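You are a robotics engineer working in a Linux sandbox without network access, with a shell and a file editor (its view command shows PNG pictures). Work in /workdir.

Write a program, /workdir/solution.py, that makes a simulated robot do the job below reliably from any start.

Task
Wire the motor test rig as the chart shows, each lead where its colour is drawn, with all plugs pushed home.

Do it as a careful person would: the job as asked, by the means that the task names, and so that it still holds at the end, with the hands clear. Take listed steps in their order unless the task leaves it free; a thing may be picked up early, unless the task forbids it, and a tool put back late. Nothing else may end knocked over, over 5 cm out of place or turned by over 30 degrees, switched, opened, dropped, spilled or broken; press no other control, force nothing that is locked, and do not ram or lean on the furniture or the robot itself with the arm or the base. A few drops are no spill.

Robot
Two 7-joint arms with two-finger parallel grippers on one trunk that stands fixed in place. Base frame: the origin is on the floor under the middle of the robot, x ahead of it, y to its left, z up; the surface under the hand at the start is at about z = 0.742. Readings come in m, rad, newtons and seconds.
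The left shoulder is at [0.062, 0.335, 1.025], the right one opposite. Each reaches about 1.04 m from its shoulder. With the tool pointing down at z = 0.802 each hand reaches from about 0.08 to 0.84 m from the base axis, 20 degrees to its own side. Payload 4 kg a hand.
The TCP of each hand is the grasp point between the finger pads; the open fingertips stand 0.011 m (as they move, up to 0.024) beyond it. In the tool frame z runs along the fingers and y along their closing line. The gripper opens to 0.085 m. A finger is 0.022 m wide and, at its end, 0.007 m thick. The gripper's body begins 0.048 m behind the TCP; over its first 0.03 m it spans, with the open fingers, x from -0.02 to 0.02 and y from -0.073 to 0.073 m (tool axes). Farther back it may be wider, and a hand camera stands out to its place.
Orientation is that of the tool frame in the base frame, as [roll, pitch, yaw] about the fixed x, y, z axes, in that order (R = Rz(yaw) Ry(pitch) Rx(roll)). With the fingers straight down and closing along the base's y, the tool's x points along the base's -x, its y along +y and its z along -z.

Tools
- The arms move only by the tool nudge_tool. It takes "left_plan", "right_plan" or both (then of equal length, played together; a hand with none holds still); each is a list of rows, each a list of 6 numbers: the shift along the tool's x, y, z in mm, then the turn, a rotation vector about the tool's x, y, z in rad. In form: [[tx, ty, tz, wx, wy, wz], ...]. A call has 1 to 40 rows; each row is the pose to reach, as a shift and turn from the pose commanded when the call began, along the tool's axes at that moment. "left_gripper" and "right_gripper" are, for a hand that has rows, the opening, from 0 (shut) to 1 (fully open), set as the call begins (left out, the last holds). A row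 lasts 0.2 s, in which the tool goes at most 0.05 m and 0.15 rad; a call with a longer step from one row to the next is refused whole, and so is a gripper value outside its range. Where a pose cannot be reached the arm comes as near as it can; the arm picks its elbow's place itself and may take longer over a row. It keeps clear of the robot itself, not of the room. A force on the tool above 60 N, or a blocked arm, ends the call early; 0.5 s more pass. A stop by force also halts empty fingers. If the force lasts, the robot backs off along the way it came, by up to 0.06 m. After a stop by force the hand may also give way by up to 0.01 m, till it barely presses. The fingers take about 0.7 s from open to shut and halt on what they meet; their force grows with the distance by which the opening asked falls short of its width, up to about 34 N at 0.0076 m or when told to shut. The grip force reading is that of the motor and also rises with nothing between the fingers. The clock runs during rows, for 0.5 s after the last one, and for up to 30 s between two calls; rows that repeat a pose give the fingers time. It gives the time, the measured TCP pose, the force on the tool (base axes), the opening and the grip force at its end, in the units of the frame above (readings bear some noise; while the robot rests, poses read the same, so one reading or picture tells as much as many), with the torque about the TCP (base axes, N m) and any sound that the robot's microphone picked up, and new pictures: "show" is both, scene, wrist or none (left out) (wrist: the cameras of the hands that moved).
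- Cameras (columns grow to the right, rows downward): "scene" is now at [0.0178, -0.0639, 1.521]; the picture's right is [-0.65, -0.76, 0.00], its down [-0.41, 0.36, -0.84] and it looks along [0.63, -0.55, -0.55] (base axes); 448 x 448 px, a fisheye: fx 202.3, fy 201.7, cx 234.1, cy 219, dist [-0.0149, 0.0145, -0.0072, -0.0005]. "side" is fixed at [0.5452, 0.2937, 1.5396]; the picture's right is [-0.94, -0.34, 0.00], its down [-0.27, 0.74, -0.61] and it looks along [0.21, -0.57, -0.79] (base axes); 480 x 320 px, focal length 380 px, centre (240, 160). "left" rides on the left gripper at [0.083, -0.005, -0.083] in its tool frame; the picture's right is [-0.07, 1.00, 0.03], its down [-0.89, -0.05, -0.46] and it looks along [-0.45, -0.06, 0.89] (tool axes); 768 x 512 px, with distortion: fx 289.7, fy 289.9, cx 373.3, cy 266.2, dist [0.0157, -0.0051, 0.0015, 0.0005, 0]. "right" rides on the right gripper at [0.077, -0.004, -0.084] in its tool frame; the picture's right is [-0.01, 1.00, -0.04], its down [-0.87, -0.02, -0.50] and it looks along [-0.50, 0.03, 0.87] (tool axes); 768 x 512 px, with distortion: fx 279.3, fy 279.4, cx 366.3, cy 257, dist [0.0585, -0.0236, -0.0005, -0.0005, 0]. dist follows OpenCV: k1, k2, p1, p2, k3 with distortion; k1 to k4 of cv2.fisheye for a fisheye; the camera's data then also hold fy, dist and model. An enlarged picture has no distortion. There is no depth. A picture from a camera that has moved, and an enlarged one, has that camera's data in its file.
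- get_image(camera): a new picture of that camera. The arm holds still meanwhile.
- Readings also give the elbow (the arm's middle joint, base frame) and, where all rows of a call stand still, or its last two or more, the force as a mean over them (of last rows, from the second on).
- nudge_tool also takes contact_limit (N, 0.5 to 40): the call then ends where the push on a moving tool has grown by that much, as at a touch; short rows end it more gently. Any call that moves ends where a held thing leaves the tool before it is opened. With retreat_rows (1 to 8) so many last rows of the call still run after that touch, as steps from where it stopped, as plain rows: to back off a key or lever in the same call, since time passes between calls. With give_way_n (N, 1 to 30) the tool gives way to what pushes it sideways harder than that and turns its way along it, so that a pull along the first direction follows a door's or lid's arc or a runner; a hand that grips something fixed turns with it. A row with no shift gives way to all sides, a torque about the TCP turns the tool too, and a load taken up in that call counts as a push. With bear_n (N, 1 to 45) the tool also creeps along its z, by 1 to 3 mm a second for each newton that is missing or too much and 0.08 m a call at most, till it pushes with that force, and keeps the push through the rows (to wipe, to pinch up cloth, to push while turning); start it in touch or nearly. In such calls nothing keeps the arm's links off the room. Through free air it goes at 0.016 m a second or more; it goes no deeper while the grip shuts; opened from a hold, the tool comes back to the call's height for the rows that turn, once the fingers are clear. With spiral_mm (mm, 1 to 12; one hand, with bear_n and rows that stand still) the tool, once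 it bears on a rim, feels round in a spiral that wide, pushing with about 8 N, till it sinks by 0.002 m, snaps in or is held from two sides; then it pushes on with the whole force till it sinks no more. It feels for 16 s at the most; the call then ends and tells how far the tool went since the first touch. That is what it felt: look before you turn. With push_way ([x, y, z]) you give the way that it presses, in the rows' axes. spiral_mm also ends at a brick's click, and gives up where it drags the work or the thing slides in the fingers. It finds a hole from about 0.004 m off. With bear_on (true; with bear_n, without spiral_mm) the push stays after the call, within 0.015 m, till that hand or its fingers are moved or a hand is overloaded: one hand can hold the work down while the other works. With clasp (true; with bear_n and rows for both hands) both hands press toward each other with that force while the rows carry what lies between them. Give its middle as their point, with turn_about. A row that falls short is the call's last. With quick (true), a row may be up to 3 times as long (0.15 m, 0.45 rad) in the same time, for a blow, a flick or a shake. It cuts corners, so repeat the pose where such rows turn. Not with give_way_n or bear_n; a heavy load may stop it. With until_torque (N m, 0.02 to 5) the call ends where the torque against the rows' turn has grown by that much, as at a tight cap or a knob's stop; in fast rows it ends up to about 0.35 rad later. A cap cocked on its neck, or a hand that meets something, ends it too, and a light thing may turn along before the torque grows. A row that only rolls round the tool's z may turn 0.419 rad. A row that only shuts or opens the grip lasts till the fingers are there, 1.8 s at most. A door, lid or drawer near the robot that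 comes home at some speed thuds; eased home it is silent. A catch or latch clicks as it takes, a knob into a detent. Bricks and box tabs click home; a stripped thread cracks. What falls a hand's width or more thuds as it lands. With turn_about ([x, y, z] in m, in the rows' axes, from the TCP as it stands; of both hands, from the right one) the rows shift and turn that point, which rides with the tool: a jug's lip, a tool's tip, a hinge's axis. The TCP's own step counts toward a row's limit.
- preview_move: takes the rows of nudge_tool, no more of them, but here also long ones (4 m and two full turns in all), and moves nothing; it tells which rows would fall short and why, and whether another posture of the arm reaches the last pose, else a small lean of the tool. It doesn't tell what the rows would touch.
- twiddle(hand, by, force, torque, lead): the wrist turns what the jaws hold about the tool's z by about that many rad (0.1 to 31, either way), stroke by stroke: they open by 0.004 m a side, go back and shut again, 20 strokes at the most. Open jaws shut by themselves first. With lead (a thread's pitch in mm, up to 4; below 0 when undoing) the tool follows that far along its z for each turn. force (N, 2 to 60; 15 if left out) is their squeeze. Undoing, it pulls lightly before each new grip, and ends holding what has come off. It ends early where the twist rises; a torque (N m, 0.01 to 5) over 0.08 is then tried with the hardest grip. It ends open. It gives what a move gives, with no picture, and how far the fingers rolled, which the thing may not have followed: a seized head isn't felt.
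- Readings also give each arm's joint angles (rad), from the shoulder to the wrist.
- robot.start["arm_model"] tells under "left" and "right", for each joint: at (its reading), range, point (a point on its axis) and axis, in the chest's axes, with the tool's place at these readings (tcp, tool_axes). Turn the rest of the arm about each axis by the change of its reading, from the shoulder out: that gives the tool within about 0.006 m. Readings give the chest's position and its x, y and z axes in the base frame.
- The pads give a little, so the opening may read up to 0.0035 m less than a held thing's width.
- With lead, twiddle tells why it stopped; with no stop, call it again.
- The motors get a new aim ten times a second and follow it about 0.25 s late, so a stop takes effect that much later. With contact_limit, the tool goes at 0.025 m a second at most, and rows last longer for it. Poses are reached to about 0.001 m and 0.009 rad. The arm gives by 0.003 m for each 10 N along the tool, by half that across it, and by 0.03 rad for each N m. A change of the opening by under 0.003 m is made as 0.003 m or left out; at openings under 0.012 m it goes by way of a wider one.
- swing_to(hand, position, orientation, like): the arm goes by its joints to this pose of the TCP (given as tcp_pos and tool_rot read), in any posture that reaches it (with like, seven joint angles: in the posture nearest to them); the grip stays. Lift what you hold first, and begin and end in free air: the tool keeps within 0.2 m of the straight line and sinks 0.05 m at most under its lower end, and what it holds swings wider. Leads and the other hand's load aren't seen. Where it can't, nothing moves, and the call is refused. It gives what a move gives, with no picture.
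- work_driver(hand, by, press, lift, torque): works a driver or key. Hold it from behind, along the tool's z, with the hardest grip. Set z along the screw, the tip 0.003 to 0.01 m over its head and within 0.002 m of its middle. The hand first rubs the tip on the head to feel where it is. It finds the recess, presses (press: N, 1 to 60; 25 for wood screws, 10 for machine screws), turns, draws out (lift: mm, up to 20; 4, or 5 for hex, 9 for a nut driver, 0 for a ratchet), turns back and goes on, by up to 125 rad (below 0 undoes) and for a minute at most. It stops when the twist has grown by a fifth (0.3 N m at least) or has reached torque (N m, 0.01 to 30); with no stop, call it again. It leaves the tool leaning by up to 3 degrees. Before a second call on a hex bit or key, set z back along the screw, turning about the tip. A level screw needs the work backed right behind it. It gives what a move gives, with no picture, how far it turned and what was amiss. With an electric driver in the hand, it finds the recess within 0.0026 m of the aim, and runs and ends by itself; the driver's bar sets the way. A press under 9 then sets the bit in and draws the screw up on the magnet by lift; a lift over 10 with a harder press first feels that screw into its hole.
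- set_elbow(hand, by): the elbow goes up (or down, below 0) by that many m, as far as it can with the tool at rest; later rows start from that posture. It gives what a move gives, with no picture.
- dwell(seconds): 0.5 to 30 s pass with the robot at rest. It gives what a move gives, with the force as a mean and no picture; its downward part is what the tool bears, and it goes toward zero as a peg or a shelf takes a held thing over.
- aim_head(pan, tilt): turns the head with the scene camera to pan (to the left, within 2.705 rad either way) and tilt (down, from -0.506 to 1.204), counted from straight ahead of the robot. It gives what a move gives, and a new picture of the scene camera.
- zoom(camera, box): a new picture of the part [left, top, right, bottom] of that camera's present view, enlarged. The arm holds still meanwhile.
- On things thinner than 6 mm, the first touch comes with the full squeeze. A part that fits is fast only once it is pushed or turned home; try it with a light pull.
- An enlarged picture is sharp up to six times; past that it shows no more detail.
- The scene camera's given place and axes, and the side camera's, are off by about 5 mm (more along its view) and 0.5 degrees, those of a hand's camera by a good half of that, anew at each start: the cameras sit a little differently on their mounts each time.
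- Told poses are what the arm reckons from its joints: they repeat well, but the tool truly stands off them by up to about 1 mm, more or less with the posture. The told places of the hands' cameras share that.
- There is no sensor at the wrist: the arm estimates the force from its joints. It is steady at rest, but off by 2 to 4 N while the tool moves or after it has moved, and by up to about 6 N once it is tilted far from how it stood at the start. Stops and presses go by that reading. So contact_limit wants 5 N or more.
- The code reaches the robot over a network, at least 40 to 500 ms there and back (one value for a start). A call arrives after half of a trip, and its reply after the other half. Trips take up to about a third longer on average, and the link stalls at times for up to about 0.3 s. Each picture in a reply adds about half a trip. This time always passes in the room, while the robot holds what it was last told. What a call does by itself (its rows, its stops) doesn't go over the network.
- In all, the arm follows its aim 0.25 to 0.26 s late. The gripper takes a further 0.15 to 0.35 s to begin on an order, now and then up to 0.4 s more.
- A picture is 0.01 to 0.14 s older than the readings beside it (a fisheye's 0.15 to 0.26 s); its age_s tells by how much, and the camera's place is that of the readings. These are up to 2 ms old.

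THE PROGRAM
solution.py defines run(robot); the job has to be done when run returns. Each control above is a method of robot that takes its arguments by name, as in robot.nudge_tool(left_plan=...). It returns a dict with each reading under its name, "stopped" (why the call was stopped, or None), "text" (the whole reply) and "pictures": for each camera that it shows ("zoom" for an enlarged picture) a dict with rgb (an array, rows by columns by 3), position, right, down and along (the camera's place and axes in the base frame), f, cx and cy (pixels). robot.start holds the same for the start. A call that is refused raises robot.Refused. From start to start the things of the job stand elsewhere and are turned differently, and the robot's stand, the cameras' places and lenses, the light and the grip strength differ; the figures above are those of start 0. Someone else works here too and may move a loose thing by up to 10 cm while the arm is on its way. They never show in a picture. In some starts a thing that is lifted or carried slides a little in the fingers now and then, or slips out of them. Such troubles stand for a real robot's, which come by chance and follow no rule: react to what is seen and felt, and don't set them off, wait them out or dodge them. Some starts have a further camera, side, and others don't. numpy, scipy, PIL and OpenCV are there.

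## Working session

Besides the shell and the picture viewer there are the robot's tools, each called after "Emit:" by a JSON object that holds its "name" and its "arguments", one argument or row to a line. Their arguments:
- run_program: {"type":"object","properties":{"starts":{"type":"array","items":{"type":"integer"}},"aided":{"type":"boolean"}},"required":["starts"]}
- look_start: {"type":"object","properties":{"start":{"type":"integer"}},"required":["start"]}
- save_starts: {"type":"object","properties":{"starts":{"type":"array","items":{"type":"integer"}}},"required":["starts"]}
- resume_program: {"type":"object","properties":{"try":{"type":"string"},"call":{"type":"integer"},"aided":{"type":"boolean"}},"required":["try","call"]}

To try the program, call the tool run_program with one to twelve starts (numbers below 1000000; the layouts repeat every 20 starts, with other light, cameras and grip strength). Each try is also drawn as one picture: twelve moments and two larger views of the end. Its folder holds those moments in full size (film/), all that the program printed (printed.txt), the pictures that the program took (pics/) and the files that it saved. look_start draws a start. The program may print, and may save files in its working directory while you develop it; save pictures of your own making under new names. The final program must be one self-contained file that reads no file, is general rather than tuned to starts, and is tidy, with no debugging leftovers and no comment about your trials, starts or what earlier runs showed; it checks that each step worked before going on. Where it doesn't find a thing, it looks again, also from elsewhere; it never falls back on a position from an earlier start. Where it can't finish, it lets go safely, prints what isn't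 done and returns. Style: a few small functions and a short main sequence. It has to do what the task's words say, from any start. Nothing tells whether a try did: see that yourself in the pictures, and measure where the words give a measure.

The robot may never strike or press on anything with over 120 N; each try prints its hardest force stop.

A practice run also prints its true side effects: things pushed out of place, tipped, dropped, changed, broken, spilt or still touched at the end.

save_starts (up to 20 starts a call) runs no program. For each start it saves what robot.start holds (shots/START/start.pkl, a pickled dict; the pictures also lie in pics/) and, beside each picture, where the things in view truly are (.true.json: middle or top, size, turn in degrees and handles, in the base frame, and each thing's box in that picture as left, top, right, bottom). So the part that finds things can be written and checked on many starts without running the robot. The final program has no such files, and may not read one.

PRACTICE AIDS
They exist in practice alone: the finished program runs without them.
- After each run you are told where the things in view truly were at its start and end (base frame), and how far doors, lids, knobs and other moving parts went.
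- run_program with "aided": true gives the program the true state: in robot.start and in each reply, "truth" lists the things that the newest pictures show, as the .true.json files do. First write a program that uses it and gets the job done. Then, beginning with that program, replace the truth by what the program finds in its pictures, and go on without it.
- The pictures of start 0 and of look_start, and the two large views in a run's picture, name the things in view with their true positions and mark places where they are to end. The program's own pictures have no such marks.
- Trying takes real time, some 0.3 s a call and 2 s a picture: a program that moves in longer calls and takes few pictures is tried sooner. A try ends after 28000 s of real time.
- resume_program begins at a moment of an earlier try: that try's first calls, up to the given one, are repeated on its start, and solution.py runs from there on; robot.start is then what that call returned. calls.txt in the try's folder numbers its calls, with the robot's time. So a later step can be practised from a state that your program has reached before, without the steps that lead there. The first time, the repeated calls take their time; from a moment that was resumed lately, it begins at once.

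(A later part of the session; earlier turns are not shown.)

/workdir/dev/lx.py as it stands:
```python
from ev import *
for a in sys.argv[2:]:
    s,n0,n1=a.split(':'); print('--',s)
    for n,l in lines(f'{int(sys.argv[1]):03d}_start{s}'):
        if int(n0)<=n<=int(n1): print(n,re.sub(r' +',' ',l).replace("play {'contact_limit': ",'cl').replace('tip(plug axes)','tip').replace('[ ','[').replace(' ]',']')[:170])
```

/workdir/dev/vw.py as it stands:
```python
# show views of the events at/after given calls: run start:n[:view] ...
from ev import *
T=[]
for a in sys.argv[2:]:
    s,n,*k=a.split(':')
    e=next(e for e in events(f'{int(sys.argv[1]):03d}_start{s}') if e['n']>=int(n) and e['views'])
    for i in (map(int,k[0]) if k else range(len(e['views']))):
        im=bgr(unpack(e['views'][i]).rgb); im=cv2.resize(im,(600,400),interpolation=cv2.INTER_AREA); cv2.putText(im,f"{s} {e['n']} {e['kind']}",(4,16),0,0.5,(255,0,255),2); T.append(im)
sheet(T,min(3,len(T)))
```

Emit:
{"name": "run_program", "arguments": {
  "starts": [202,209,210,211,214,215,216,217,201,208,213,200]
}}

```text
start 202: the program ran to its end; ended at 4834 s after 2405 calls; force stops 1, the hardest at 385 N; side effects: none; picture: runs/024_start202/film.png
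truly, at the start (base frame, m): black lead middle [0.865, -0.174, 0.737]; black plug middle [0.868, -0.233, 0.737], turned -112.0 degrees; black plug middle [0.828, -0.137, 0.737], turned 90.0 degrees; red lead middle [0.778, -0.262, 0.735]; red plug middle [0.759, -0.079, 0.737], turned -85.0 degrees; red plug middle [0.778, -0.43, 0.737], turned 20.0 degrees; orange lead middle [0.686, -0.438, 0.742]; orange plug middle [0.67, -0.354, 0.741], turned -117.0 degrees; orange plug middle [0.619, -0.539, 0.737], turned 66.0 degrees; yellow lead middle [0.747, -0.567, 0.75]; yellow plug middle [0.696, -0.513, 0.737], turned -116.0 degrees; yellow plug middle [0.696, -0.61, 0.737], turned 97.0 degrees; blue lead middle [0.693, -0.391, 0.741]; blue plug middle [0.744, -0.231, 0.737], turned 132.0 degrees; blue plug middle [0.629, -0.523, 0.746], turned 166.0 degrees; knurled nut middle [0.586, 0.128, 0.738], turned -142.0 degrees
truly, at the end (base frame, m): black lead middle [0.643, -0.234, 0.775]; black plug middle [0.576, -0.327, 0.777], turned -65.0 degrees; black plug middle [0.614, -0.127, 0.777], turned -112.0 degrees; red lead middle [0.641, -0.223, 0.781]; red plug middle [0.595, -0.229, 0.777], turned -102.0 degrees; red plug middle [0.607, -0.167, 0.777], turned -127.0 degrees; orange lead middle [0.677, -0.314, 0.764]; orange plug middle [0.587, -0.271, 0.777], turned -141.0 degrees; orange plug middle [0.731, -0.409, 0.742], turned -48.0 degrees; yellow lead middle [0.628, -0.505, 0.76]; yellow plug middle [0.716, -0.548, 0.74], turned -141.0 degrees; yellow plug middle [0.561, -0.414, 0.777], turned -99.0 degrees; blue lead middle [0.575, -0.483, 0.783]; blue plug middle [0.533, -0.56, 0.777], turned -122.0 degrees; blue plug middle [0.541, -0.466, 0.788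], turned -162.0 degrees
TIME [0, 1, 2, 3, 4, 6, 9]
sim 4834 real 6467 cpu 451

start 209: the program ran to its end; ended at 2205 s after 1017 calls; force stops 0; side effects: none; picture: runs/024_start209/film.png
truly, at the start (base frame, m): black lead middle [0.791, -0.158, 0.742]; black plug middle [0.802, -0.238, 0.745], turned -103.0 degrees; black plug middle [0.673, -0.159, 0.747], turned -129.0 degrees; red lead middle [0.828, -0.203, 0.742]; red plug middle [0.791, -0.154, 0.745], turned 143.0 degrees; red plug middle [0.779, -0.202, 0.744], turned 72.0 degrees; orange lead middle [0.733, -0.165, 0.743]; orange plug middle [0.777, -0.036, 0.744], turned 37.0 degrees; orange plug middle [0.724, -0.248, 0.744], turned -5.0 degrees; yellow lead middle [0.684, -0.508, 0.753]; yellow plug middle [0.604, -0.558, 0.744], turned -106.0 degrees; yellow plug middle [0.666, -0.585, 0.744], turned -132.0 degrees; blue lead middle [0.716, -0.405, 0.749]; blue plug middle [0.662, -0.312, 0.744], turned -134.0 degrees; blue plug middle [0.751, -0.334, 0.744], turned 166.0 degrees; knurled nut middle [0.536, 0.152, 0.745], turned -127.0 degrees
truly, at the end (base frame, m): black lead middle [0.653, -0.166, 0.78]; black plug middle [0.58, -0.262, 0.784], turned -96.0 degrees; black plug middle [0.597, -0.059, 0.784], turned -141.0 degrees; red lead middle [0.638, -0.128, 0.789]; red plug middle [0.593, -0.099, 0.784], turned -149.0 degrees; red plug middle [0.588, -0.163, 0.784], turned -141.0 degrees; orange lead middle [0.643, -0.274, 0.786]; orange plug middle [0.585, -0.202, 0.784], turned -121.0 degrees; orange plug middle [0.576, -0.304, 0.784], turned -117.0 degrees; yellow lead middle [0.618, -0.401, 0.793]; yellow plug middle [0.572, -0.35, 0.784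], turned -124.0 degrees; yellow plug middle [0.564, -0.455, 0.784], turned -100.0 degrees; blue lead middle [0.61, -0.424, 0.798]; blue plug middle [0.567, -0.391, 0.784], turned -150.0 degrees; blue plug middle [0.56, -0.496, 0.784], turned -111.0 degrees
All plugs are home.
sim 2204 real 3014 cpu 168

start 210: the program ran to its end; ended at 1912 s after 929 calls; force stops 0; side effects: none; picture: runs/024_start210/film.png
truly, at the start (base frame, m): black lead middle [0.775, -0.178, 0.765]; black plug middle [0.791, -0.134, 0.755], turned -50.0 degrees; black plug middle [0.664, -0.176, 0.758], turned -39.0 degrees; red lead middle [0.714, -0.266, 0.752]; red plug middle [0.764, -0.118, 0.755], turned 27.0 degrees; red plug middle [0.617, -0.398, 0.759], turned 51.0 degrees; orange lead middle [0.652, -0.326, 0.784]; orange plug middle [0.647, -0.212, 0.758], turned 172.0 degrees; orange plug middle [0.63, -0.356, 0.755], turned -178.0 degrees; yellow lead middle [0.728, -0.471, 0.756]; yellow plug middle [0.649, -0.418, 0.758], turned 169.0 degrees; yellow plug middle [0.643, -0.499, 0.777], turned -101.0 degrees; blue lead middle [0.763, -0.482, 0.755]; blue plug middle [0.768, -0.343, 0.755], turned -11.0 degrees; blue plug middle [0.685, -0.635, 0.755], turned 56.0 degrees; knurled nut middle [0.566, 0.057, 0.756], turned -61.0 degrees
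truly, at the end (base frame, m): black lead middle [0.597, -0.249, 0.807]; black plug middle [0.586, -0.138, 0.795], turned -106.0 degrees; black plug middle [0.546, -0.344, 0.795], turned -153.0 degrees; red lead middle [0.606, -0.208, 0.803]; red plug middle [0.577, -0.18, 0.795], turned -153.0 degrees; red plug middle [0.566, -0.244, 0.795], turned -137.0 degrees; orange lead middle [0.564, -0.319, 0.803]; orange plug middle [0.54, -0.379, 0.795], turned -68.0 degrees; orange plug middle [0.559, -0.282, 0.795], turned -123.0 degrees; yellow lead middle [0.595, -0.484, 0.793]; yellow plug middle [0.531, -0.428, 0.795], turned -137.0 degrees; yellow plug middle [0.513, -0.53, 0.795], turned -83.0 degrees; blue lead middle [0.577, -0.518, 0.8]; blue plug middle [0.505, -0.571, 0.795], turned -113.0 degrees; blue plug middle [0.523, -0.468, 0.795], turned -148.0 degrees
All plugs are home.
sim 1912 real 2899 cpu 162

start 211: the program ran to its end; ended at 2494 s after 1268 calls; force stops 0; side effects: none; picture: runs/024_start211/film.png
truly, at the start (base frame, m): black lead middle [0.855, 0.054, 0.757]; black plug middle [0.761, 0.029, 0.752], turned 60.0 degrees; black plug middle [0.813, 0.001, 0.754], turned -91.0 degrees; red lead middle [0.736, -0.132, 0.755]; red plug middle [0.699, -0.189, 0.756], turned 149.0 degrees; red plug middle [0.705, -0.049, 0.754], turned -2.0 degrees; orange lead middle [0.737, -0.368, 0.751]; orange plug middle [0.709, -0.343, 0.752], turned -152.0 degrees; orange plug middle [0.692, -0.478, 0.756], turned 153.0 degrees; yellow lead middle [0.77, -0.409, 0.758]; yellow plug middle [0.78, -0.558, 0.752], turned 138.0 degrees; yellow plug middle [0.708, -0.295, 0.753], turned -62.0 degrees; blue lead middle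 [0.807, -0.544, 0.753]; blue plug middle [0.709, -0.534, 0.752], turned 48.0 degrees; blue plug middle [0.747, -0.576, 0.752], turned 143.0 degrees; crossbar middle [0.609, 0.341, 0.756], turned -79.0 degrees
truly, at the end (base frame, m): black lead middle [0.67, -0.132, 0.795]; black plug middle [0.62, -0.258, 0.792], turned -99.0 degrees; black plug middle [0.624, -0.047, 0.792], turned -30.0 degrees; red lead middle [0.663, -0.134, 0.797]; red plug middle [0.625, -0.091, 0.792], turned -99.0 degrees; red plug middle [0.62, -0.159, 0.792], turned -164.0 degrees; orange lead middle [0.655, -0.28, 0.795]; orange plug middle [0.62, -0.198, 0.792], turned -148.0 degrees; orange plug middle [0.611, -0.299, 0.792], turned 119.0 degrees; yellow lead middle [0.67, -0.396, 0.79]; yellow plug middle [0.617, -0.344, 0.792], turned -110.0 degrees; yellow plug middle [0.614, -0.451, 0.792], turned -103.0 degrees; blue lead middle [0.685, -0.442, 0.787]; blue plug middle [0.614, -0.386, 0.792], turned -144.0 degrees; blue plug middle [0.612, -0.492, 0.792], turned -113.0 degrees
All plugs are home.
sim 2494 real 3325 cpu 250

start 214: the program ran to its end; ended at 1940 s after 989 calls; force stops 2, the hardest at 89 N; side effects: none; picture: runs/024_start214/film.png
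truly, at the start (base frame, m): black lead middle [0.761, -0.23, 0.752]; black plug middle [0.77, -0.162, 0.753], turned 90.0 degrees; black plug middle [0.661, -0.305, 0.757], turned 86.0 degrees; red lead middle [0.824, -0.234, 0.752]; red plug middle [0.801, -0.083, 0.753], turned 151.0 degrees; red plug middle [0.796, -0.326, 0.754], turned 98.0 degrees; orange lead middle [0.678, -0.368, 0.759]; orange plug middle [0.659, -0.246, 0.759], turned -101.0 degrees; orange plug middle [0.632, -0.485, 0.757], turned 87.0 degrees; yellow lead middle [0.648, -0.593, 0.76]; yellow plug middle [0.619, -0.575, 0.753], turned 19.0 degrees; yellow plug middle [0.64, -0.662, 0.753], turned -137.0 degrees; blue lead middle [0.742, -0.572, 0.754]; blue plug middle [0.674, -0.565, 0.755], turned -38.0 degrees; blue plug middle [0.79, -0.58, 0.756], turned 151.0 degrees; knurled nut middle [0.594, 0.018, 0.754], turned -119.0 degrees
truly, at the end (base frame, m): black lead middle [0.63, -0.288, 0.796]; black plug middle [0.601, -0.154, 0.793], turned -111.0 degrees; black plug middle [0.569, -0.355, 0.793], turned -49.0 degrees; red lead middle [0.627, -0.234, 0.796]; red plug middle [0.585, -0.255, 0.793], turned -60.0 degrees; red plug middle [0.595, -0.191, 0.793], turned -77.0 degrees; orange lead middle [0.629, -0.351, 0.807]; orange plug middle [0.579, -0.294, 0.793], turned -51.0 degrees; orange plug middle [0.564, -0.398, 0.793], turned -103.0 degrees; yellow lead middle [0.562, -0.481, 0.797]; yellow plug middle [0.556, -0.446, 0.793], turned -144.0 degrees; yellow plug middle [0.541, -0.55, 0.793], turned -116.0 degrees; blue lead middle [0.592, -0.547, 0.795]; blue plug middle [0.545, -0.479, 0.793], turned 43.0 degrees; blue plug middle [0.534, -0.59, 0.793], turned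 -129.0 degrees
All plugs are home.
sim 1940 real 2852 cpu 200

start 215: the program ran to its end; ended at 1909 s after 928 calls; force stops 0; side effects: none; picture: runs/024_start215/film.png
truly, at the start (base frame, m): black lead middle [0.761, -0.213, 0.745]; black plug middle [0.751, -0.119, 0.742], turned 72.0 degrees; black plug middle [0.652, -0.227, 0.743], turned 51.0 degrees; red lead middle [0.673, -0.316, 0.749]; red plug middle [0.628, -0.375, 0.744], turned 38.0 degrees; red plug middle [0.755, -0.342, 0.741], turned 169.0 degrees; orange lead middle [0.681, -0.467, 0.741]; orange plug middle [0.741, -0.427, 0.741], turned -23.0 degrees; orange plug middle [0.667, -0.628, 0.741], turned -98.0 degrees; yellow lead middle [0.645, -0.535, 0.742]; yellow plug middle [0.619, -0.419, 0.743], turned -13.0 degrees; yellow plug middle [0.581, -0.647, 0.742], turned 172.0 degrees; blue lead middle [0.639, -0.435, 0.747]; blue plug middle [0.577, -0.566, 0.744], turned -12.0 degrees; blue plug middle [0.634, -0.283, 0.744], turned -12.0 degrees; knurled nut middle [0.577, 0.093, 0.743], turned -124.0 degrees
truly, at the end (base frame, m): black lead middle [0.614, -0.254, 0.771]; black plug middle [0.547, -0.333, 0.781], turned -134.0 degrees; black plug middle [0.59, -0.129, 0.781], turned -105.0 degrees; red lead middle [0.636, -0.198, 0.779]; red plug middle [0.568, -0.228, 0.781], turned -52.0 degrees; red plug middle [0.582, -0.168, 0.781], turned -102.0 degrees; orange lead middle [0.632, -0.342, 0.775]; orange plug middle [0.56, -0.271, 0.781], turned -101.0 degrees; orange plug middle [0.539, -0.37, 0.781], turned -101.0 degrees; yellow lead middle [0.576, -0.479, 0.788]; yellow plug middle [0.528, -0.418, 0.781], turned -152.0 degrees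; yellow plug middle [0.505, -0.523, 0.781], turned -154.0 degrees; blue lead middle [0.582, -0.533, 0.778]; blue plug middle [0.499, -0.56, 0.781], turned -119.0 degrees; blue plug middle [0.52, -0.457, 0.781], turned -150.0 degrees
All plugs are home.
sim 1909 real 2594 cpu 160

start 216: the program ran to its end; ended at 3380 s after 1598 calls; force stops 0; side effects: none; picture: runs/024_start216/film.png
truly, at the start (base frame, m): black lead middle [0.737, -0.249, 0.764]; black plug middle [0.707, -0.251, 0.753], turned -170.0 degrees; black plug middle [0.723, -0.289, 0.751], turned 161.0 degrees; red lead middle [0.738, -0.262, 0.754]; red plug middle [0.719, -0.349, 0.751], turned 166.0 degrees; red plug middle [0.729, -0.192, 0.754], turned 32.0 degrees; orange lead middle [0.803, -0.169, 0.756]; orange plug middle [0.825, -0.269, 0.751], turned 140.0 degrees; orange plug middle [0.871, -0.046, 0.751], turned -8.0 degrees; yellow lead middle [0.792, -0.512, 0.748]; yellow plug middle [0.692, -0.48, 0.754], turned 176.0 degrees; yellow plug middle [0.757, -0.615, 0.752], turned 156.0 degrees; blue lead middle [0.736, -0.576, 0.751]; blue plug middle [0.739, -0.477, 0.773], turned -93.0 degrees; blue plug middle [0.641, -0.56, 0.751], turned 83.0 degrees; knurled nut middle [0.618, 0.156, 0.752], turned -62.0 degrees
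truly, at the end (base frame, m): black lead middle [0.66, -0.184, 0.8]; black plug middle [0.636, -0.072, 0.791], turned -45.0 degrees; black plug middle [0.626, -0.284, 0.791], turned -128.0 degrees; red lead middle [0.677, -0.181, 0.799]; red plug middle [0.631, -0.183, 0.791], turned -140.0 degrees; red plug middle [0.635, -0.117, 0.791], turned -113.0 degrees; orange lead middle [0.695, -0.263, 0.778]; orange plug middle [0.625, -0.323, 0.791], turned -113.0 degrees; orange plug middle [0.63, -0.222, 0.791], turned -121.0 degrees; yellow lead middle [0.653, -0.426, 0.806]; yellow plug middle [0.622, -0.37, 0.791], turned -120.0 degrees; yellow plug middle [0.613, -0.478, 0.791], turned 169.0 degrees; blue lead middle [0.676, -0.429, 0.796]; blue plug middle [0.615, -0.513, 0.791], turned -64.0 degrees; blue plug middle [0.619, -0.411, 0.791], turned -139.0 degrees
All plugs are home.
sim 3380 real 4626 cpu 444

start 217: the program ran to its end; ended at 1844 s after 965 calls; force stops 0; side effects: none; picture: runs/024_start217/film.png
truly, at the start (base frame, m): black lead middle [0.771, -0.097, 0.767]; black plug middle [0.731, -0.162, 0.755], turned -9.0 degrees; black plug middle [0.714, -0.071, 0.756], turned 107.0 degrees; red lead middle [0.72, -0.28, 0.754]; red plug middle [0.634, -0.366, 0.758], turned -4.0 degrees; red plug middle [0.721, -0.28, 0.755], turned -122.0 degrees; orange lead middle [0.705, -0.242, 0.764]; orange plug middle [0.664, -0.168, 0.756], turned -54.0 degrees; orange plug middle [0.663, -0.246, 0.756], turned 169.0 degrees; yellow lead middle [0.784, -0.509, 0.763]; yellow plug middle [0.705, -0.47, 0.755], turned -45.0 degrees; yellow plug middle [0.698, -0.514, 0.755], turned -16.0 degrees; blue lead middle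 [0.712, -0.552, 0.756]; blue plug middle [0.642, -0.543, 0.755], turned 154.0 degrees; blue plug middle [0.668, -0.619, 0.755], turned -145.0 degrees; square pillar middle [0.756, 0.046, 0.816], turned -34.0 degrees
truly, at the end (base frame, m): black lead middle [0.612, -0.204, 0.796]; black plug middle [0.564, -0.305, 0.795], turned -120.0 degrees; black plug middle [0.579, -0.098, 0.795], turned -103.0 degrees; red lead middle [0.642, -0.204, 0.783]; red plug middle [0.571, -0.203, 0.795], turned -111.0 degrees; red plug middle [0.576, -0.139, 0.795], turned -129.0 degrees; orange lead middle [0.62, -0.314, 0.8]; orange plug middle [0.56, -0.346, 0.795], turned -136.0 degrees; orange plug middle [0.568, -0.243, 0.795], turned -111.0 degrees; yellow lead middle [0.609, -0.415, 0.794]; yellow plug middle [0.556, -0.386, 0.795], turned -36.0 degrees; yellow plug middle [0.55, -0.497, 0.795], turned -102.0 degrees; blue lead middle [0.613, -0.505, 0.78]; blue plug middle [0.554, -0.431, 0.795], turned -123.0 degrees; blue plug middle [0.546, -0.537, 0.795], turned -116.0 degrees
All plugs are home.
sim 1844 real 2722 cpu 162

start 201: the program ran to its end; ended at 1690 s after 794 calls; force stops 0; side effects: none; picture: runs/024_start201/film.png
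truly, at the start (base frame, m): black lead middle [0.863, 0.035, 0.746]; black plug middle [0.873, 0.115, 0.738], turned 52.0 degrees; black plug middle [0.813, 0.077, 0.738], turned -47.0 degrees; red lead middle [0.786, 0.003, 0.738]; red plug middle [0.715, 0.131, 0.739], turned 70.0 degrees; red plug middle [0.777, -0.118, 0.738], turned -167.0 degrees; orange lead middle [0.708, -0.189, 0.749]; orange plug middle [0.688, -0.276, 0.742], turned -10.0 degrees; orange plug middle [0.68, -0.143, 0.74], turned 13.0 degrees; yellow lead middle [0.718, -0.269, 0.739]; yellow plug middle [0.687, -0.101, 0.738], turned 120.0 degrees; yellow plug middle [0.691, -0.429, 0.741], turned -43.0 degrees; blue lead middle [0.784, -0.299, 0.762]; blue plug middle [0.822, -0.329, 0.739], turned 107.0 degrees; blue plug middle [0.69, -0.234, 0.741], turned 28.0 degrees; knurled nut middle [0.587, 0.188, 0.74], turned -81.0 degrees
truly, at the end (base frame, m): black lead middle [0.602, -0.038, 0.795]; black plug middle [0.596, 0.029, 0.778], turned -112.0 degrees; black plug middle [0.603, -0.174, 0.778], turned -43.0 degrees; red lead middle [0.661, -0.081, 0.773]; red plug middle [0.6, -0.075, 0.778], turned -91.0 degrees; red plug middle [0.597, -0.012, 0.778], turned -126.0 degrees; orange lead middle [0.634, -0.175, 0.784]; orange plug middle [0.602, -0.116, 0.778], turned -103.0 degrees; orange plug middle [0.605, -0.219, 0.778], turned -130.0 degrees; yellow lead middle [0.666, -0.339, 0.776]; yellow plug middle [0.606, -0.266, 0.778], turned -141.0 degrees; yellow plug middle [0.612, -0.37, 0.778], turned -103.0 degrees; blue lead middle [0.65, -0.37, 0.787]; blue plug middle [0.603, -0.305, 0.778], turned 136.0 degrees; blue plug middle [0.614, -0.41, 0.778], turned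 -95.0 degrees
All plugs are home.
sim 1690 real 2362 cpu 187

start 208: the program ran to its end; ended at 2329 s after 1003 calls; force stops 0; side effects: none; picture: runs/024_start208/film.png
truly, at the start (base frame, m): black lead middle [0.867, -0.224, 0.751]; black plug middle [0.813, -0.263, 0.753], turned -128.0 degrees; black plug middle [0.888, -0.16, 0.752], turned -166.0 degrees; red lead middle [0.612, -0.478, 0.782]; red plug middle [0.734, -0.466, 0.753], turned -49.0 degrees; red plug middle [0.631, -0.546, 0.752], turned -12.0 degrees; orange lead middle [0.771, -0.302, 0.755]; orange plug middle [0.732, -0.369, 0.755], turned -14.0 degrees; orange plug middle [0.683, -0.32, 0.755], turned -12.0 degrees; yellow lead middle [0.676, -0.559, 0.752]; yellow plug middle [0.647, -0.437, 0.755], turned -26.0 degrees; yellow plug middle [0.616, -0.636, 0.752], turned -152.0 degrees; blue lead middle [0.689, -0.606, 0.753]; blue plug middle [0.649, -0.5, 0.753], turned 42.0 degrees; blue plug middle [0.646, -0.744, 0.752], turned 69.0 degrees; knurled nut middle [0.615, 0.023, 0.754], turned -108.0 degrees
truly, at the end (base frame, m): black lead middle [0.582, -0.273, 0.799]; black plug middle [0.579, -0.374, 0.792], turned 42.0 degrees; black plug middle [0.625, -0.178, 0.792], turned -172.0 degrees; red lead middle [0.646, -0.261, 0.791]; red plug middle [0.62, -0.214, 0.792], turned -104.0 degrees; red plug middle [0.606, -0.28, 0.792], turned -133.0 degrees; orange lead middle [0.65, -0.353, 0.798]; orange plug middle [0.598, -0.317, 0.792], turned -97.0 degrees; orange plug middle [0.577, -0.417, 0.792], turned -102.0 degrees; yellow lead middle [0.62, -0.506, 0.79]; yellow plug middle [0.541, -0.57, 0.792], turned 165.0 degrees; yellow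 plug middle [0.568, -0.462, 0.793], turned -99.0 degrees; blue lead middle [0.596, -0.525, 0.8]; blue plug middle [0.559, -0.502, 0.792], turned -119.0 degrees; blue plug middle [0.537, -0.607, 0.793], turned -126.0 degrees
All plugs are home.
sim 2329 real 2951 cpu 193

start 213: the program ran to its end; ended at 1898 s after 967 calls; force stops 0; side effects: none; picture: runs/024_start213/film.png
truly, at the start (base frame, m): black lead middle [0.726, -0.196, 0.748]; black plug middle [0.693, -0.089, 0.746], turned -149.0 degrees; black plug middle [0.785, -0.151, 0.746], turned 121.0 degrees; red lead middle [0.696, 0.029, 0.759]; red plug middle [0.688, 0.029, 0.747], turned -12.0 degrees; red plug middle [0.689, 0.073, 0.749], turned -145.0 degrees; orange lead middle [0.764, -0.041, 0.752]; orange plug middle [0.75, 0.061, 0.746], turned 54.0 degrees; orange plug middle [0.688, -0.181, 0.75], turned -172.0 degrees; yellow lead middle [0.718, -0.42, 0.753]; yellow plug middle [0.676, -0.47, 0.746], turned 176.0 degrees; yellow plug middle [0.767, -0.498, 0.746], turned -71.0 degrees; blue lead middle [0.783, -0.408, 0.747]; blue plug middle [0.819, -0.454, 0.746], turned -175.0 degrees; blue plug middle [0.724, -0.361, 0.749], turned -180.0 degrees; knurled nut middle [0.619, 0.196, 0.748], turned -133.0 degrees
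truly, at the end (base frame, m): black lead middle [0.668, -0.121, 0.773]; black plug middle [0.606, 0.014, 0.786], turned -130.0 degrees; black plug middle [0.609, -0.193, 0.786], turned -131.0 degrees; red lead middle [0.63, -0.04, 0.785]; red plug middle [0.607, -0.091, 0.787], turned -133.0 degrees; red plug middle [0.606, -0.027, 0.787], turned -136.0 degrees; orange lead middle [0.689, -0.168, 0.775]; orange plug middle [0.609, -0.13, 0.787], turned -109.0 degrees; orange plug middle [0.61, -0.231, 0.786], turned -88.0 degrees; yellow lead middle [0.656, -0.323, 0.779]; yellow plug middle [0.611, -0.387, 0.786], turned -147.0 degrees; yellow plug middle [0.61, -0.28, 0.786], turned -141.0 degrees; blue lead middle [0.67, -0.362, 0.787]; blue plug middle [0.613, -0.423, 0.787], turned -82.0 degrees; blue plug middle [0.611, -0.319, 0.786], turned -119.0 degrees; crossbar middle [0.59, 0.483, 0.75], turned -96.0 degrees
All plugs are home.
sim 1898 real 2601 cpu 192

start 200: the program ran to its end; ended at 2625 s after 1146 calls; force stops 1, the hardest at 60 N; side effects: none; picture: runs/024_start200/film.png
truly, at the start (base frame, m): black lead middle [0.735, -0.052, 0.758]; black plug middle [0.728, -0.009, 0.748], turned -2.0 degrees; black plug middle [0.66, 0.022, 0.748], turned -88.0 degrees; red lead middle [0.717, -0.144, 0.751]; red plug middle [0.656, -0.129, 0.751], turned -4.0 degrees; red plug middle [0.655, -0.201, 0.751], turned 74.0 degrees; orange lead middle [0.697, -0.453, 0.75]; orange plug middle [0.705, -0.57, 0.748], turned -70.0 degrees; orange plug middle [0.646, -0.478, 0.748], turned 164.0 degrees; yellow lead middle [0.734, -0.383, 0.75]; yellow plug middle [0.642, -0.285, 0.751], turned 153.0 degrees; yellow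 plug middle [0.706, -0.52, 0.748], turned -92.0 degrees; blue lead middle [0.676, -0.526, 0.759]; blue plug middle [0.599, -0.541, 0.749], turned 106.0 degrees; blue plug middle [0.637, -0.536, 0.748], turned 159.0 degrees; knurled nut middle [0.561, 0.194, 0.749], turned -110.0 degrees
truly, at the end (base frame, m): black lead middle [0.598, -0.125, 0.79]; black plug middle [0.567, -0.247, 0.788], turned -149.0 degrees; black plug middle [0.583, -0.034, 0.788], turned -39.0 degrees; red lead middle [0.542, -0.115, 0.799]; red plug middle [0.575, -0.145, 0.788], turned -143.0 degrees; red plug middle [0.577, -0.081, 0.788], turned 177.0 degrees; orange lead middle [0.616, -0.286, 0.795]; orange plug middle [0.565, -0.285, 0.788], turned -120.0 degrees; orange plug middle [0.572, -0.184, 0.788], turned -136.0 degrees; yellow lead middle [0.622, -0.381, 0.781]; yellow plug middle [0.553, -0.438, 0.788], turned -117.0 degrees; yellow plug middle [0.561, -0.331, 0.788], turned -114.0 degrees; blue lead middle [0.597, -0.392, 0.798]; blue plug middle [0.557, -0.372, 0.788], turned -150.0 degrees; blue plug middle [0.55, -0.477, 0.788], turned -104.0 degrees
All plugs are home.
sim 2625 real 3617 cpu 228
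```

```bash
cd /workdir && grep "passed its limit\|STOPPED\|blocked" runs/024_*/log.txt | cut -c1-220; grep "PRESS\|SETBACK\|REJECT\|laid\|HOIST\|calibrated" runs/024_start202/log.txt | sed 's/ < .*//; s/ [0-9]*s\]/]/; s/ pin .*//' | cut -c1-60 | tr -s ' ' | tr '\n' ';'
```

```text
runs/024_start200/log.txt:[846 1977s]   play {} the force on the tool passed its limit at 60 N (the readings are from after the   at [120.3 154.6  37.2] d [0.3 2.8 8.8] F [ 1.6 -0.7  0.7] w 0.0
runs/024_start202/log.txt:[2207 4422s]   play {} the force on the tool passed its limit at 385 N (the readings are from after the  at [-117.2   70.1  203. ] d [-2.2 70.1 89.3] F [ 0.4  2.2 29.1] w 5.2
runs/024_start214/log.txt:[342 711s]   play {} the force on the tool passed its limit at 89 N (the readings are from after the   at [-75.5   0.3  94.9] d [ 0.4  6.1 25.5] F [0.9 1.2 1.1] w 0.0
runs/024_start214/log.txt:[838 1662s]   play {} the force on the tool passed its limit at 72 N (the readings are from after the   at [-73.8  -0.7  95.9] d [ 0.9  6.1 29.4] F [ 2.3 -0.3  5.6] w 0.0
[39] calibrated left [ 570.5 -341.6 730.5] [137. 116. 98.];[80] calibrated right [ 570.6 -340.9 730.8] [169. 145. 125.;[148] PRESS 0 0 h -0.0 True;[180] laid [-173. 228.3 10.9];[232] PRESS 4 3.7 h 3.7 True;[232] REJECT 4;[255] laid [-171.2 224.7 25.4];[259] PRESS 4 None h -12.5 False;[299] PRESS 4 0 h 0.2 True;[326] laid [123.2 224.2 9.3];[355] laid [ 1.9 180.7 7.9];[409] PRESS 5 3.4 h 3.4 True;[409] REJECT 5;[431] laid [ 99.8 182.7 23.7];[436] PRESS 5 None h -12.7 False;[488] PRESS 5 3.4 h 3.4 True;[488] REJECT 5;[513] laid [ 98.1 182.7 20.1];[518] PRESS 5 None h -13.4 False;[568] PRESS 5 3.5 h 3.5 True;[568] REJECT 5;[592] laid [ 57.1 173.1 18.8];[596] PRESS 5 None h -13.0 False;[649] PRESS 5 3.5 h 3.5 True;[649] REJECT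 5;[672] laid [ 56.8 173.5 22.8];[678] PRESS 5 None h -13.9 False;[730] PRESS 5 3.5 h 3.5 True;[730] REJECT 5;[751] laid [ 56.4 172.4 26. ];[755] PRESS 5 None h -13.6 False;[807] PRESS 5 3.3 h 3.3 True;[807] REJECT 5;[832] laid [ 53.8 174.7 24.8];[838] PRESS 5 None h -12.8 False;[878] PRESS 5 0 h -0.2 True;[912] SETBACK the plug has slipped;[919] laid [-54.5 175.5 8.8];[927] PRESS 3 None h -13.4 False;[972] laid [ 50.7 172.3 8.8];[994] laid [129. 226.2 11.4];[1034] PRESS 3 0 h 0.1 True;[1063] SETBACK the hand was held back as it rose;[1065] SETBACK the hand was held up on its way;[1108] PRESS 9 0 h -0.2 True;[1135] laid [ 97.4 180.4 9.6];[1181] PRESS 7 3.5 h 3.5 True;[1181] REJECT 7;[1207] laid [ 99.1 181.5 27.5];[1213] PRESS 7 None h -12.3 False;[1232] SETBACK the hand was held back as it rose;[1278] PRESS 7 3.1 h 3.1 True;[1278] REJECT 7;[1302] laid [ 95.6 179.3 24. ];[1306] PRESS 7 None h -13.7 False;[1354] PRESS 7 3.5 h 3.5 True;[1354] REJECT 7;[1377] laid [ 95.2 179.6 28.9];[1381] PRESS 7 None h -12.7 False;[1384] REJECT 9;[1410] HOISTED;[1416] laid [ 24.8 173.9 27.3];[1422] PRESS 9 None h -13.0 False;[1468] PRESS 9 0 h -0.2 True;[1554] PRESS 7 3.6 h 3.6 True;[1554] REJECT 7;[1579] laid [ 93.9 181.6 24.6];[1585] PRESS 7 None h -12.7 False;[1645] PRESS 7 3.0 h 3.0 True;[1645] REJECT 7;[1670] laid [ 96.2 179. 22.1];[1674] PRESS 7 None h -13.7 False;[1724] PRESS 7 3.0 h 3.0 True;[1724] REJECT 7;[1747] laid [ 98.8 180.9 22.9];[1752] PRESS 7 None h -12.9 False;[1803] PRESS 7 None h -7.8 False;[1826] SETBACK the hand was held back as it rose;[1828] SETBACK the hand was held up on its way;[1832] REJECT 5;[1857] laid [ 59.4 175. 23.2];[1861] PRESS 5 None h -14.2 False;[1879] SETBACK something is in the way of the fingers;[1897] SETBACK the hand was held back as it rose;[1899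] SETBACK the hand was held up on its way;[1918] SETBACK the hand was held back as it rose;[1920] SETBACK the hand was held up on its way;[1943] SETBACK the hand was held back as it rose;[1945] SETBACK the hand was held up on its way;[1961] SETBACK something is in the way of the fingers;[1977] SETBACK something is in the way of the fingers;[2099] SETBACK something is in the way of the fingers;[2134] PRESS 1 0 h -0.1 False;[2160] laid [-30.4 185.6 8.2];[2208] PRESS 2 None h -29.8 False;[2265] PRESS 2 0 h 0.1 True;[2289] laid [104.8 201.8 8.3];[2325] PRESS 6 0 h 0.5 True;[2357] SETBACK the fingers missed the plug;[2388] SETBACK the;[2392] SETBACK end;
```

```bash
cd /workdir/dev && python3 lx.py 24 202:2180:2215 200:835:848 214:334:345 | cut -c1-200; sed -n 2195,2210p ../runs/024_start202/calls.txt | tr '\n' ';'; python3 lx.py 24 202:436:490 202:596:650 202:1306:1356 | grep "INSPECT\|plan\|in hand" | cut -c1-150;  python3 vw.py 24 202:416:01 202:462:0 202:474 202:478 202:494:01 202:1188:01 202:1336:0 202:1360:01
```

```text
-- 202
2182 in hand 1.02 d [0.7 0.3 -0.2] tip [-0.5 3.7 0.2] slant 49.3 54.6 w 12.0
2184 cl7} TOUCH at [-90.4 -0.4 88.6] d [0.2 0.6 16.6] F [-0.6 -0.3 1.1] w 12.0
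2185 play {'bear_n': 16, 'spiral_mm': 3} SANK at [-85.6 -1.5 82.5] d [4.8 -1.1 -6.1] F [-1.2 -0.8 0.6] w 12.0
2187 in hand 1.02 d [-0.9 -0.4 0.4] tip [0.4 -0.7 -0.5] slant 54.6 55.0 w 12.0
2189 cl7} TOUCH at [-89.6 -1.4 88.4] d [0.1 0. 17.1] F [-1.9 0. 0.7] w 12.0
2190 play {'bear_n': 16, 'spiral_mm': 5} SANK at [-86.1 -2.2 82.2] d [3.5 -0.8 -6.2] F [-1.8 0.3 0.2] w 12.0
2198 cl8} TOUCH at [-115.3 1.1 107.8] d [-0.3 1.1 27.] F [0.9 0.9 2.5] w 0.0
2200 pushed 13.7 F 16.1 in 0 False
2202 cl8} TOUCH at [-114.7 -0.3 107.7] d [0.3 -0.3 26.9] F [-0.4 -0.7 2.7] w 0.0
2205 cl8} TOUCH at [-114.9 0. 107.7] d [0.1 0. 26.9] F [0.7 0.3 1.9] w 0.0
2207 play {} the force on the tool passed its limit at 385 N (the readings are from after the at [-117.2 70.1 203.] d [-2.2 70.1 89.3] F [0.4 2.2 29.1] w 5.2
2208 PRESS 2 None h -29.8 False
2212 swing [15. 3.] [-0. 0. -0. -0. 0. 0. -0.] 
-- 200
839 scan [123. 161. 8.] orange 1.17 | blue 0.95
839 INSPECT right orange 1.17 at [122.7 161.2 7.6] pin [-0.1 1. -0.] sl [-0.8 -0.1 0.6] moved 0
839 plan 6.5 grasp 1.7 o25 sq1 slant -88.1 z [0.2 0. -1.] socket 3 [0.3 -0.9]
846 play {} the force on the tool passed its limit at 60 N (the readings are from after the at [120.3 154.6 37.2] d [0.3 2.8 8.8] F [1.6 -0.7 0.7] w 0.0
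-- 214
336 cl8} TOUCH at [-75.7 0.4 99.4] d [-0.7 0.4 18.7] F [2.3 0.4 1.3] w 0.0
342 heard: snap
342 play {} the force on the tool passed its limit at 89 N (the readings are from after the at [-75.5 0.3 94.9] d [0.4 6.1 25.5] F [0.9 1.2 1.1] w 0.0
342 pushed 1.0 F 1.1 in -1 True
344 cl8} TOUCH at [-74.4 0.4 94.6] d [0.6 0.4 13.9] F [1.1 0.5 2.3] w 0.0
344 PRESS 3 0 h 0.9 True
2195 4409.4 s nudge_tool;2196 4410.7 s nudge_tool;2197 4412.1 s nudge_tool;2198 4413.3 s nudge_tool;2199 4414.8 s nudge_tool;2200 4416.4 s nudge_tool;2201 4417.6 s nudge_tool;2202 4419.3 s nudge_tool;2203 4420.8 s nudge_tool;2204 4421.8 s nudge_tool;2205 4430.4 s nudge_tool;2206 4431.3 s nudge_tool;2207 4432.7 s nudge_tool;2208 4439.9 s nudge_tool;2209 4441.5 s nudge_tool;2210 4442.4 s swing_to;445 INSPECT right orange 0.82 at [-16.8 146.1 5.3] pin [-0.8 -0.6 -0.] sl [-0.6 0.8 0.1] moved 39
445 plan 4.1 grasp 2.5 o20 sq1 slant -65.3 z [-0.4 -0.2 -0.9] socket 5 [0. 1.]
455 in hand 0.31 d [0. 0. 0.] tip [0. 0. 0.] slant -65.3 -65.3 w 12.0
460 in hand 0.23 d [0. 0. 0.] tip [0. 0. 0.] slant -65.3 -65.3 w 12.0
609 INSPECT right orange 0.76 at [48.5 173.8 16.7] pin [0.9 0.2 -0.4] sl [-0.4 0.7 -0.6] moved 9
609 plan 2.2 grasp 1.1 o25 sq1 slant -64.8 z [0.1 0.1 -1.] socket 5 [-0.2 1.]
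620 in hand 1.26 d [0.3 -0. 0.7] tip [0.3 -0.3 0.] slant -64.8 -65.3 w 16.8
624 in hand 1.19 d [-0. -0.3 0.5] tip [0.8 -1.1 0.2] slant -65.3 -63.6 w 16.8
1317 INSPECT right blue 0.94 at [111.1 178.5 15.1] pin [-0.9 0. -0.5] sl [0.3 0.8 -0.5] moved 18
1317 plan 2.6 grasp 1.1 o25 sq1 slant 14.2 z [-0.8 0.1 -0.7] socket 7 [0. 1.]
1328 in hand 0.89 d [0.4 0.1 -0.1] tip [-0.2 -0.3 0.1] slant 14.2 14.0 w 16.8
1331 in hand 0.67 d [-0.3 0.2 -0.6] tip [0.4 0.1 -0.6] slant 14.0 13.6 w 16.8
```

View /workdir/view/a.png

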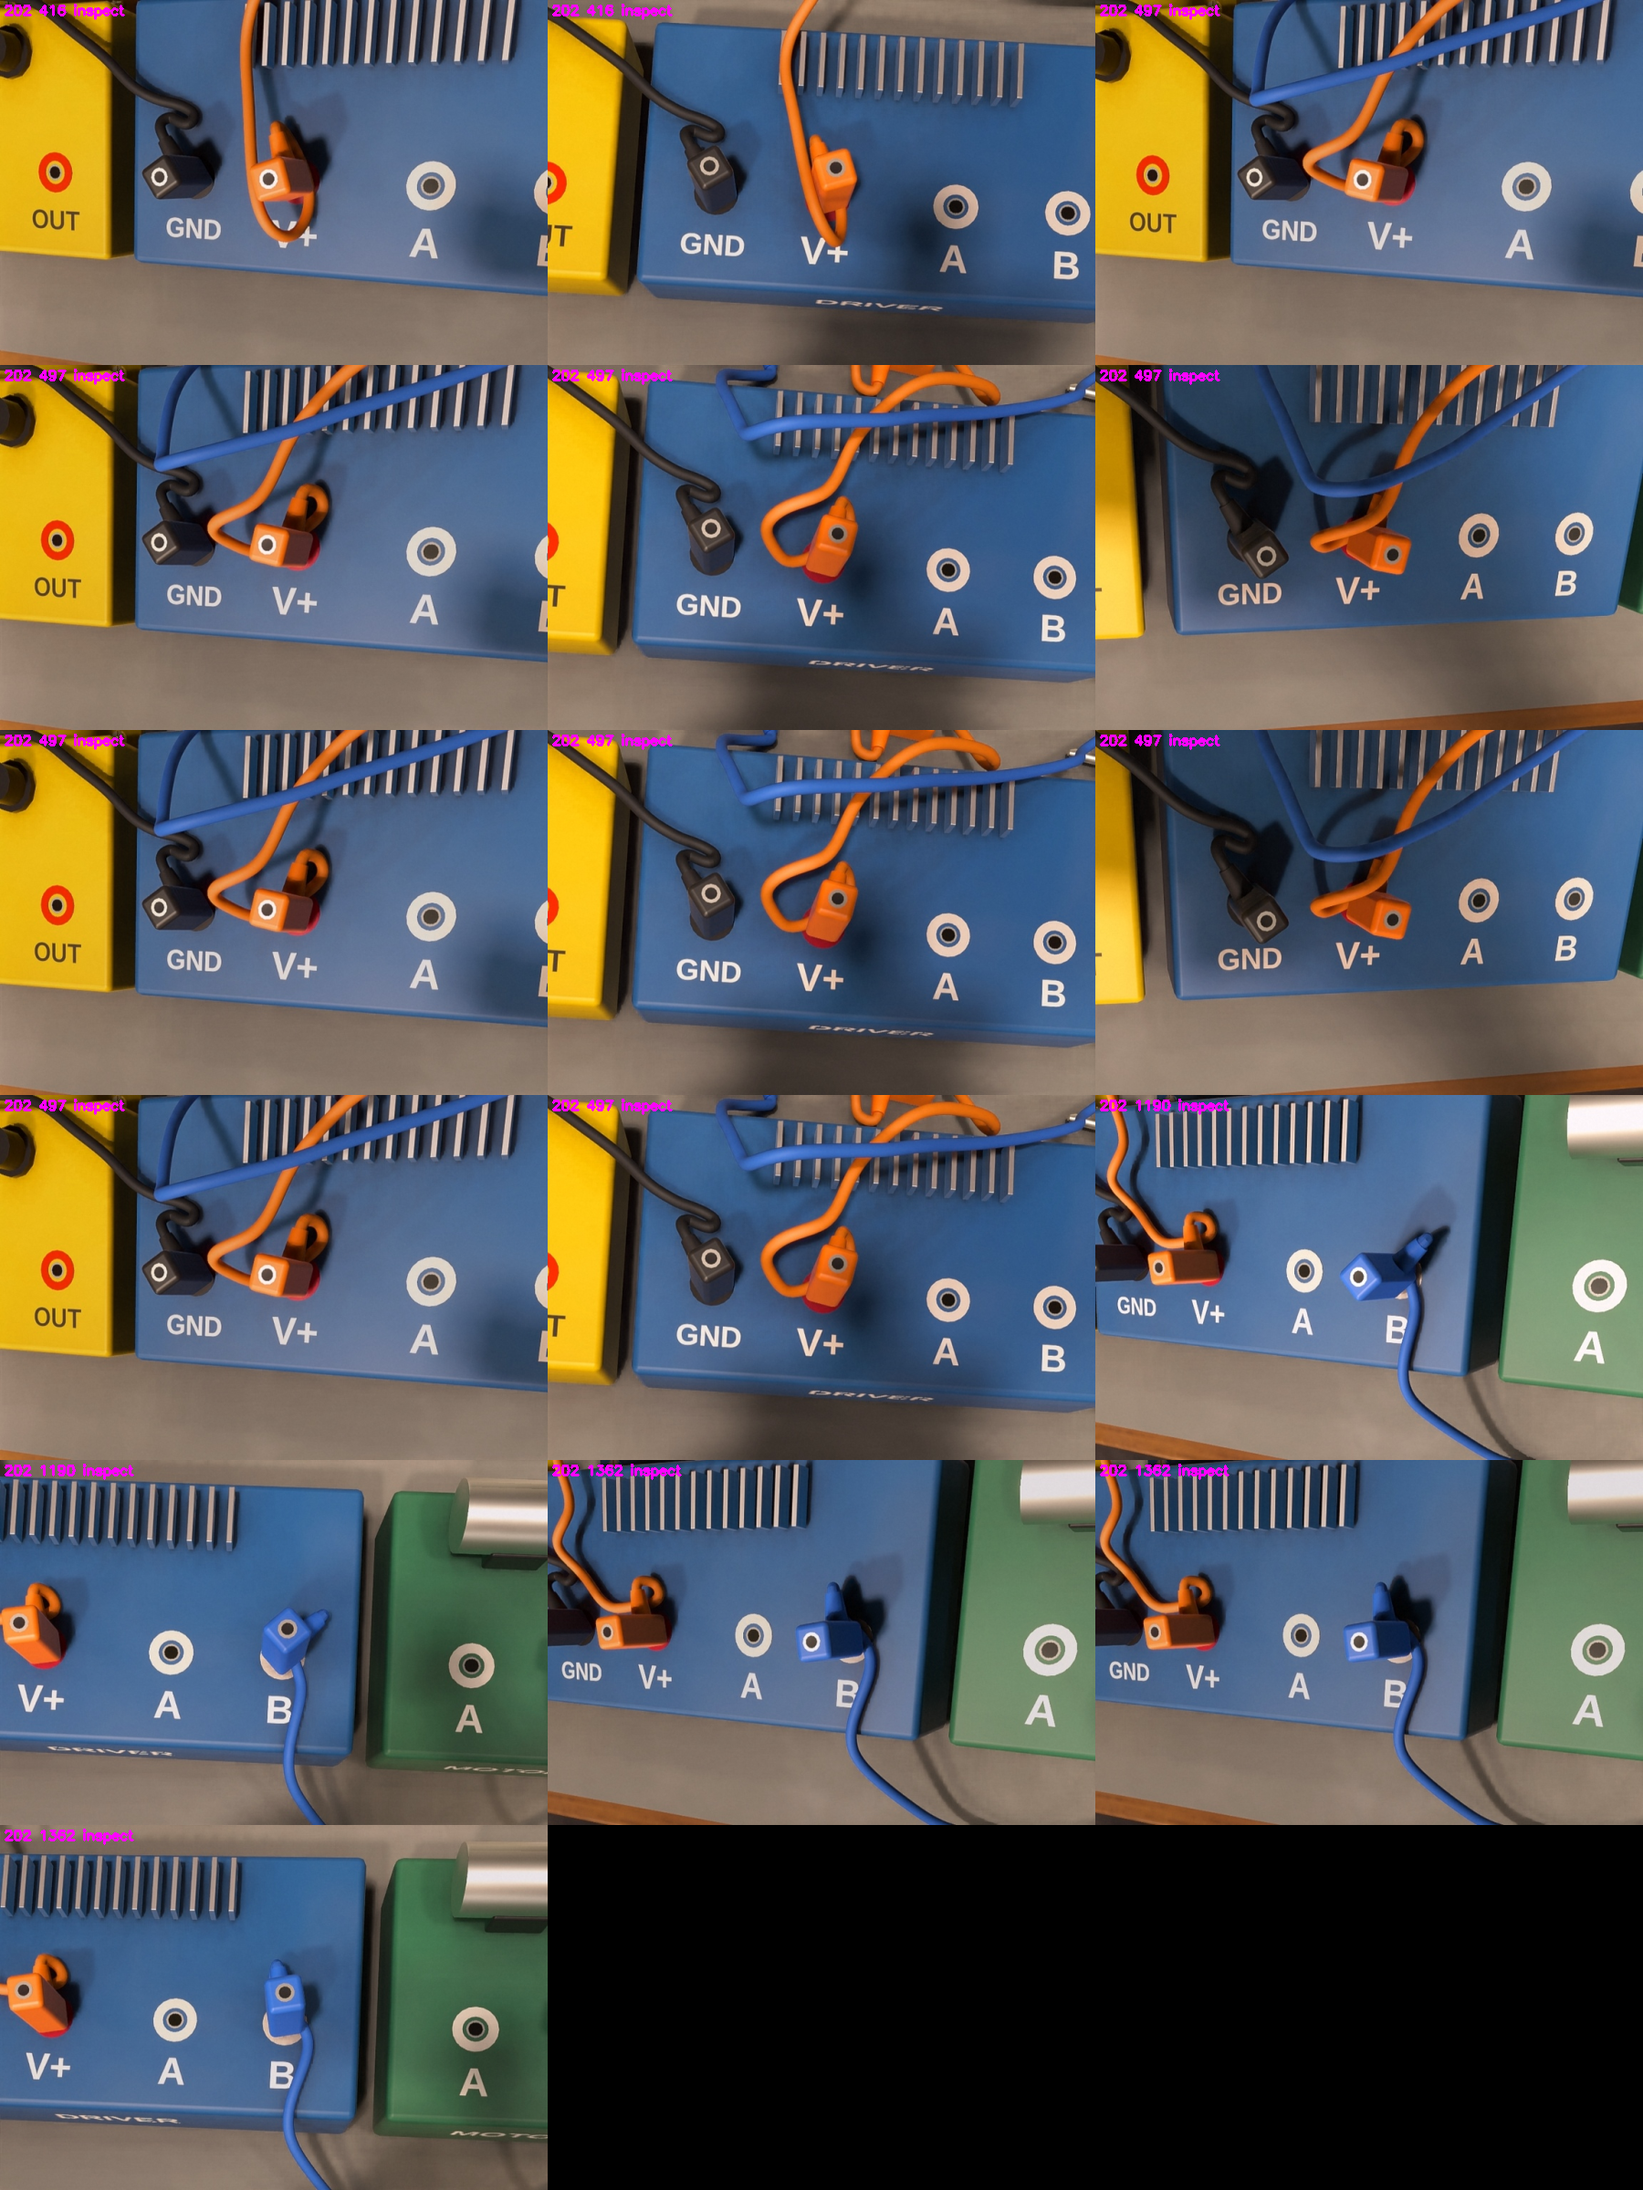

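```bash
cd /workdir/dev && grep "REJECT" ../runs/024_*/log.txt | sed 's/.*start//; s/.log.txt:./:/; s/ [0-9]*s.  REJECT//' | tr '\n' ';'; echo; python3 lx.py 24 202:2160:2200 | cut -c1-180; grep -n "2207\|2204" ../runs/024_start202/log.txt | cut -c1-300; cat t46.py | head -20; python3 t46.py 24
```

```text
200:597 3;200:785 3;202:232 4;202:409 5;202:488 5;202:568 5;202:649 5;202:730 5;202:807 5;202:1181 7;202:1278 7;202:1354 7;202:1384 9;202:1554 7;202:1645 7;202:1724 7;202:1832 5;209:496 7;210:533 1;211:563 3;211:704 5;214:840 3;215:699 6;215:801 6;216:957 0;216:1016 4;217:657 5;
-- 202
2160 laid [-30.4 185.6 8.2] pin [-0.9 0.3 0.]
2167 scan [-30. 186. 8.] red 1.05 | orange 0.62
2167 INSPECT right red 1.05 at [-31.9 185.8 7.1] pin [-1. 0.3 0.] sl [-0.2 -0.9 0.4] moved 2
2167 plan 6.1 grasp 2.4 o21 sq1 slant 50.4 z [-0.7 -0. -0.7] socket 2 [0.2 1.]
2176 picked w 12.4 miss [-0.1 0. -0.3] F [0. 1.3 -1.2]
2178 in hand 1.12 d [0. -0.2 0.1] tip [0.1 -0.8 0.1] slant 50.4 49.3 w 12.0
2182 in hand 1.02 d [0.7 0.3 -0.2] tip [-0.5 3.7 0.2] slant 49.3 54.6 w 12.0
2184 cl7} TOUCH at [-90.4 -0.4 88.6] d [0.2 0.6 16.6] F [-0.6 -0.3 1.1] w 12.0
2185 play {'bear_n': 16, 'spiral_mm': 3} SANK at [-85.6 -1.5 82.5] d [4.8 -1.1 -6.1] F [-1.2 -0.8 0.6] w 12.0
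2187 in hand 1.02 d [-0.9 -0.4 0.4] tip [0.4 -0.7 -0.5] slant 54.6 55.0 w 12.0
2189 cl7} TOUCH at [-89.6 -1.4 88.4] d [0.1 0. 17.1] F [-1.9 0. 0.7] w 12.0
2190 play {'bear_n': 16, 'spiral_mm': 5} SANK at [-86.1 -2.2 82.2] d [3.5 -0.8 -6.2] F [-1.8 0.3 0.2] w 12.0
2198 cl8} TOUCH at [-115.3 1.1 107.8] d [-0.3 1.1 27.] F [0.9 0.9 2.5] w 0.0
2200 pushed 13.7 F 16.1 in 0 False
675:[2207 4422s]   play {} the force on the tool passed its limit at 385 N (the readings are from after the  at [-117.2   70.1  203. ] d [-2.2 70.1 89.3] F [ 0.4  2.2 29.1] w 5.2
# rejected plugs: last in-hand picture and two views of the standing plug
from ev import *
T=[]
for r in runs(sys.argv[1]):
    L=lines(r); E=[e for e in events(r) if e['kind'] in ('hand','inspect')]; p=''
    for n,l in L:
        if l.startswith('plan'): p=''
        if l.startswith('pushed'): w=l.split(); p+=f" {w[1]}/{float(w[3]):.0f}{'s'*(w[-1]=='True')}"
        if l.startswith('PRESS'):
            w=l.split()
            if w[2] not in ('0','None'):
                k=int(w[1]); h=[e for e in E if e['kind']=='hand' and e['n']<n][-1]; i=[e for e in E if e['kind']=='inspect' and e['n']>n][0]
                v=unpack(h['views'][0]); v.camera=h['tool']@v.camera
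                T+=[crop(v,SOCKETS[k]+25*Z,[],f'{r[9:]} {n} s{k} {w[2]}',160,45)]+[crop(unpack(d),SOCKETS[k]+10*Z,[],p*(j==0),160,32) for j,d in enumerate(i['views'][::2])]
            p=''
sheet(T,12)
```

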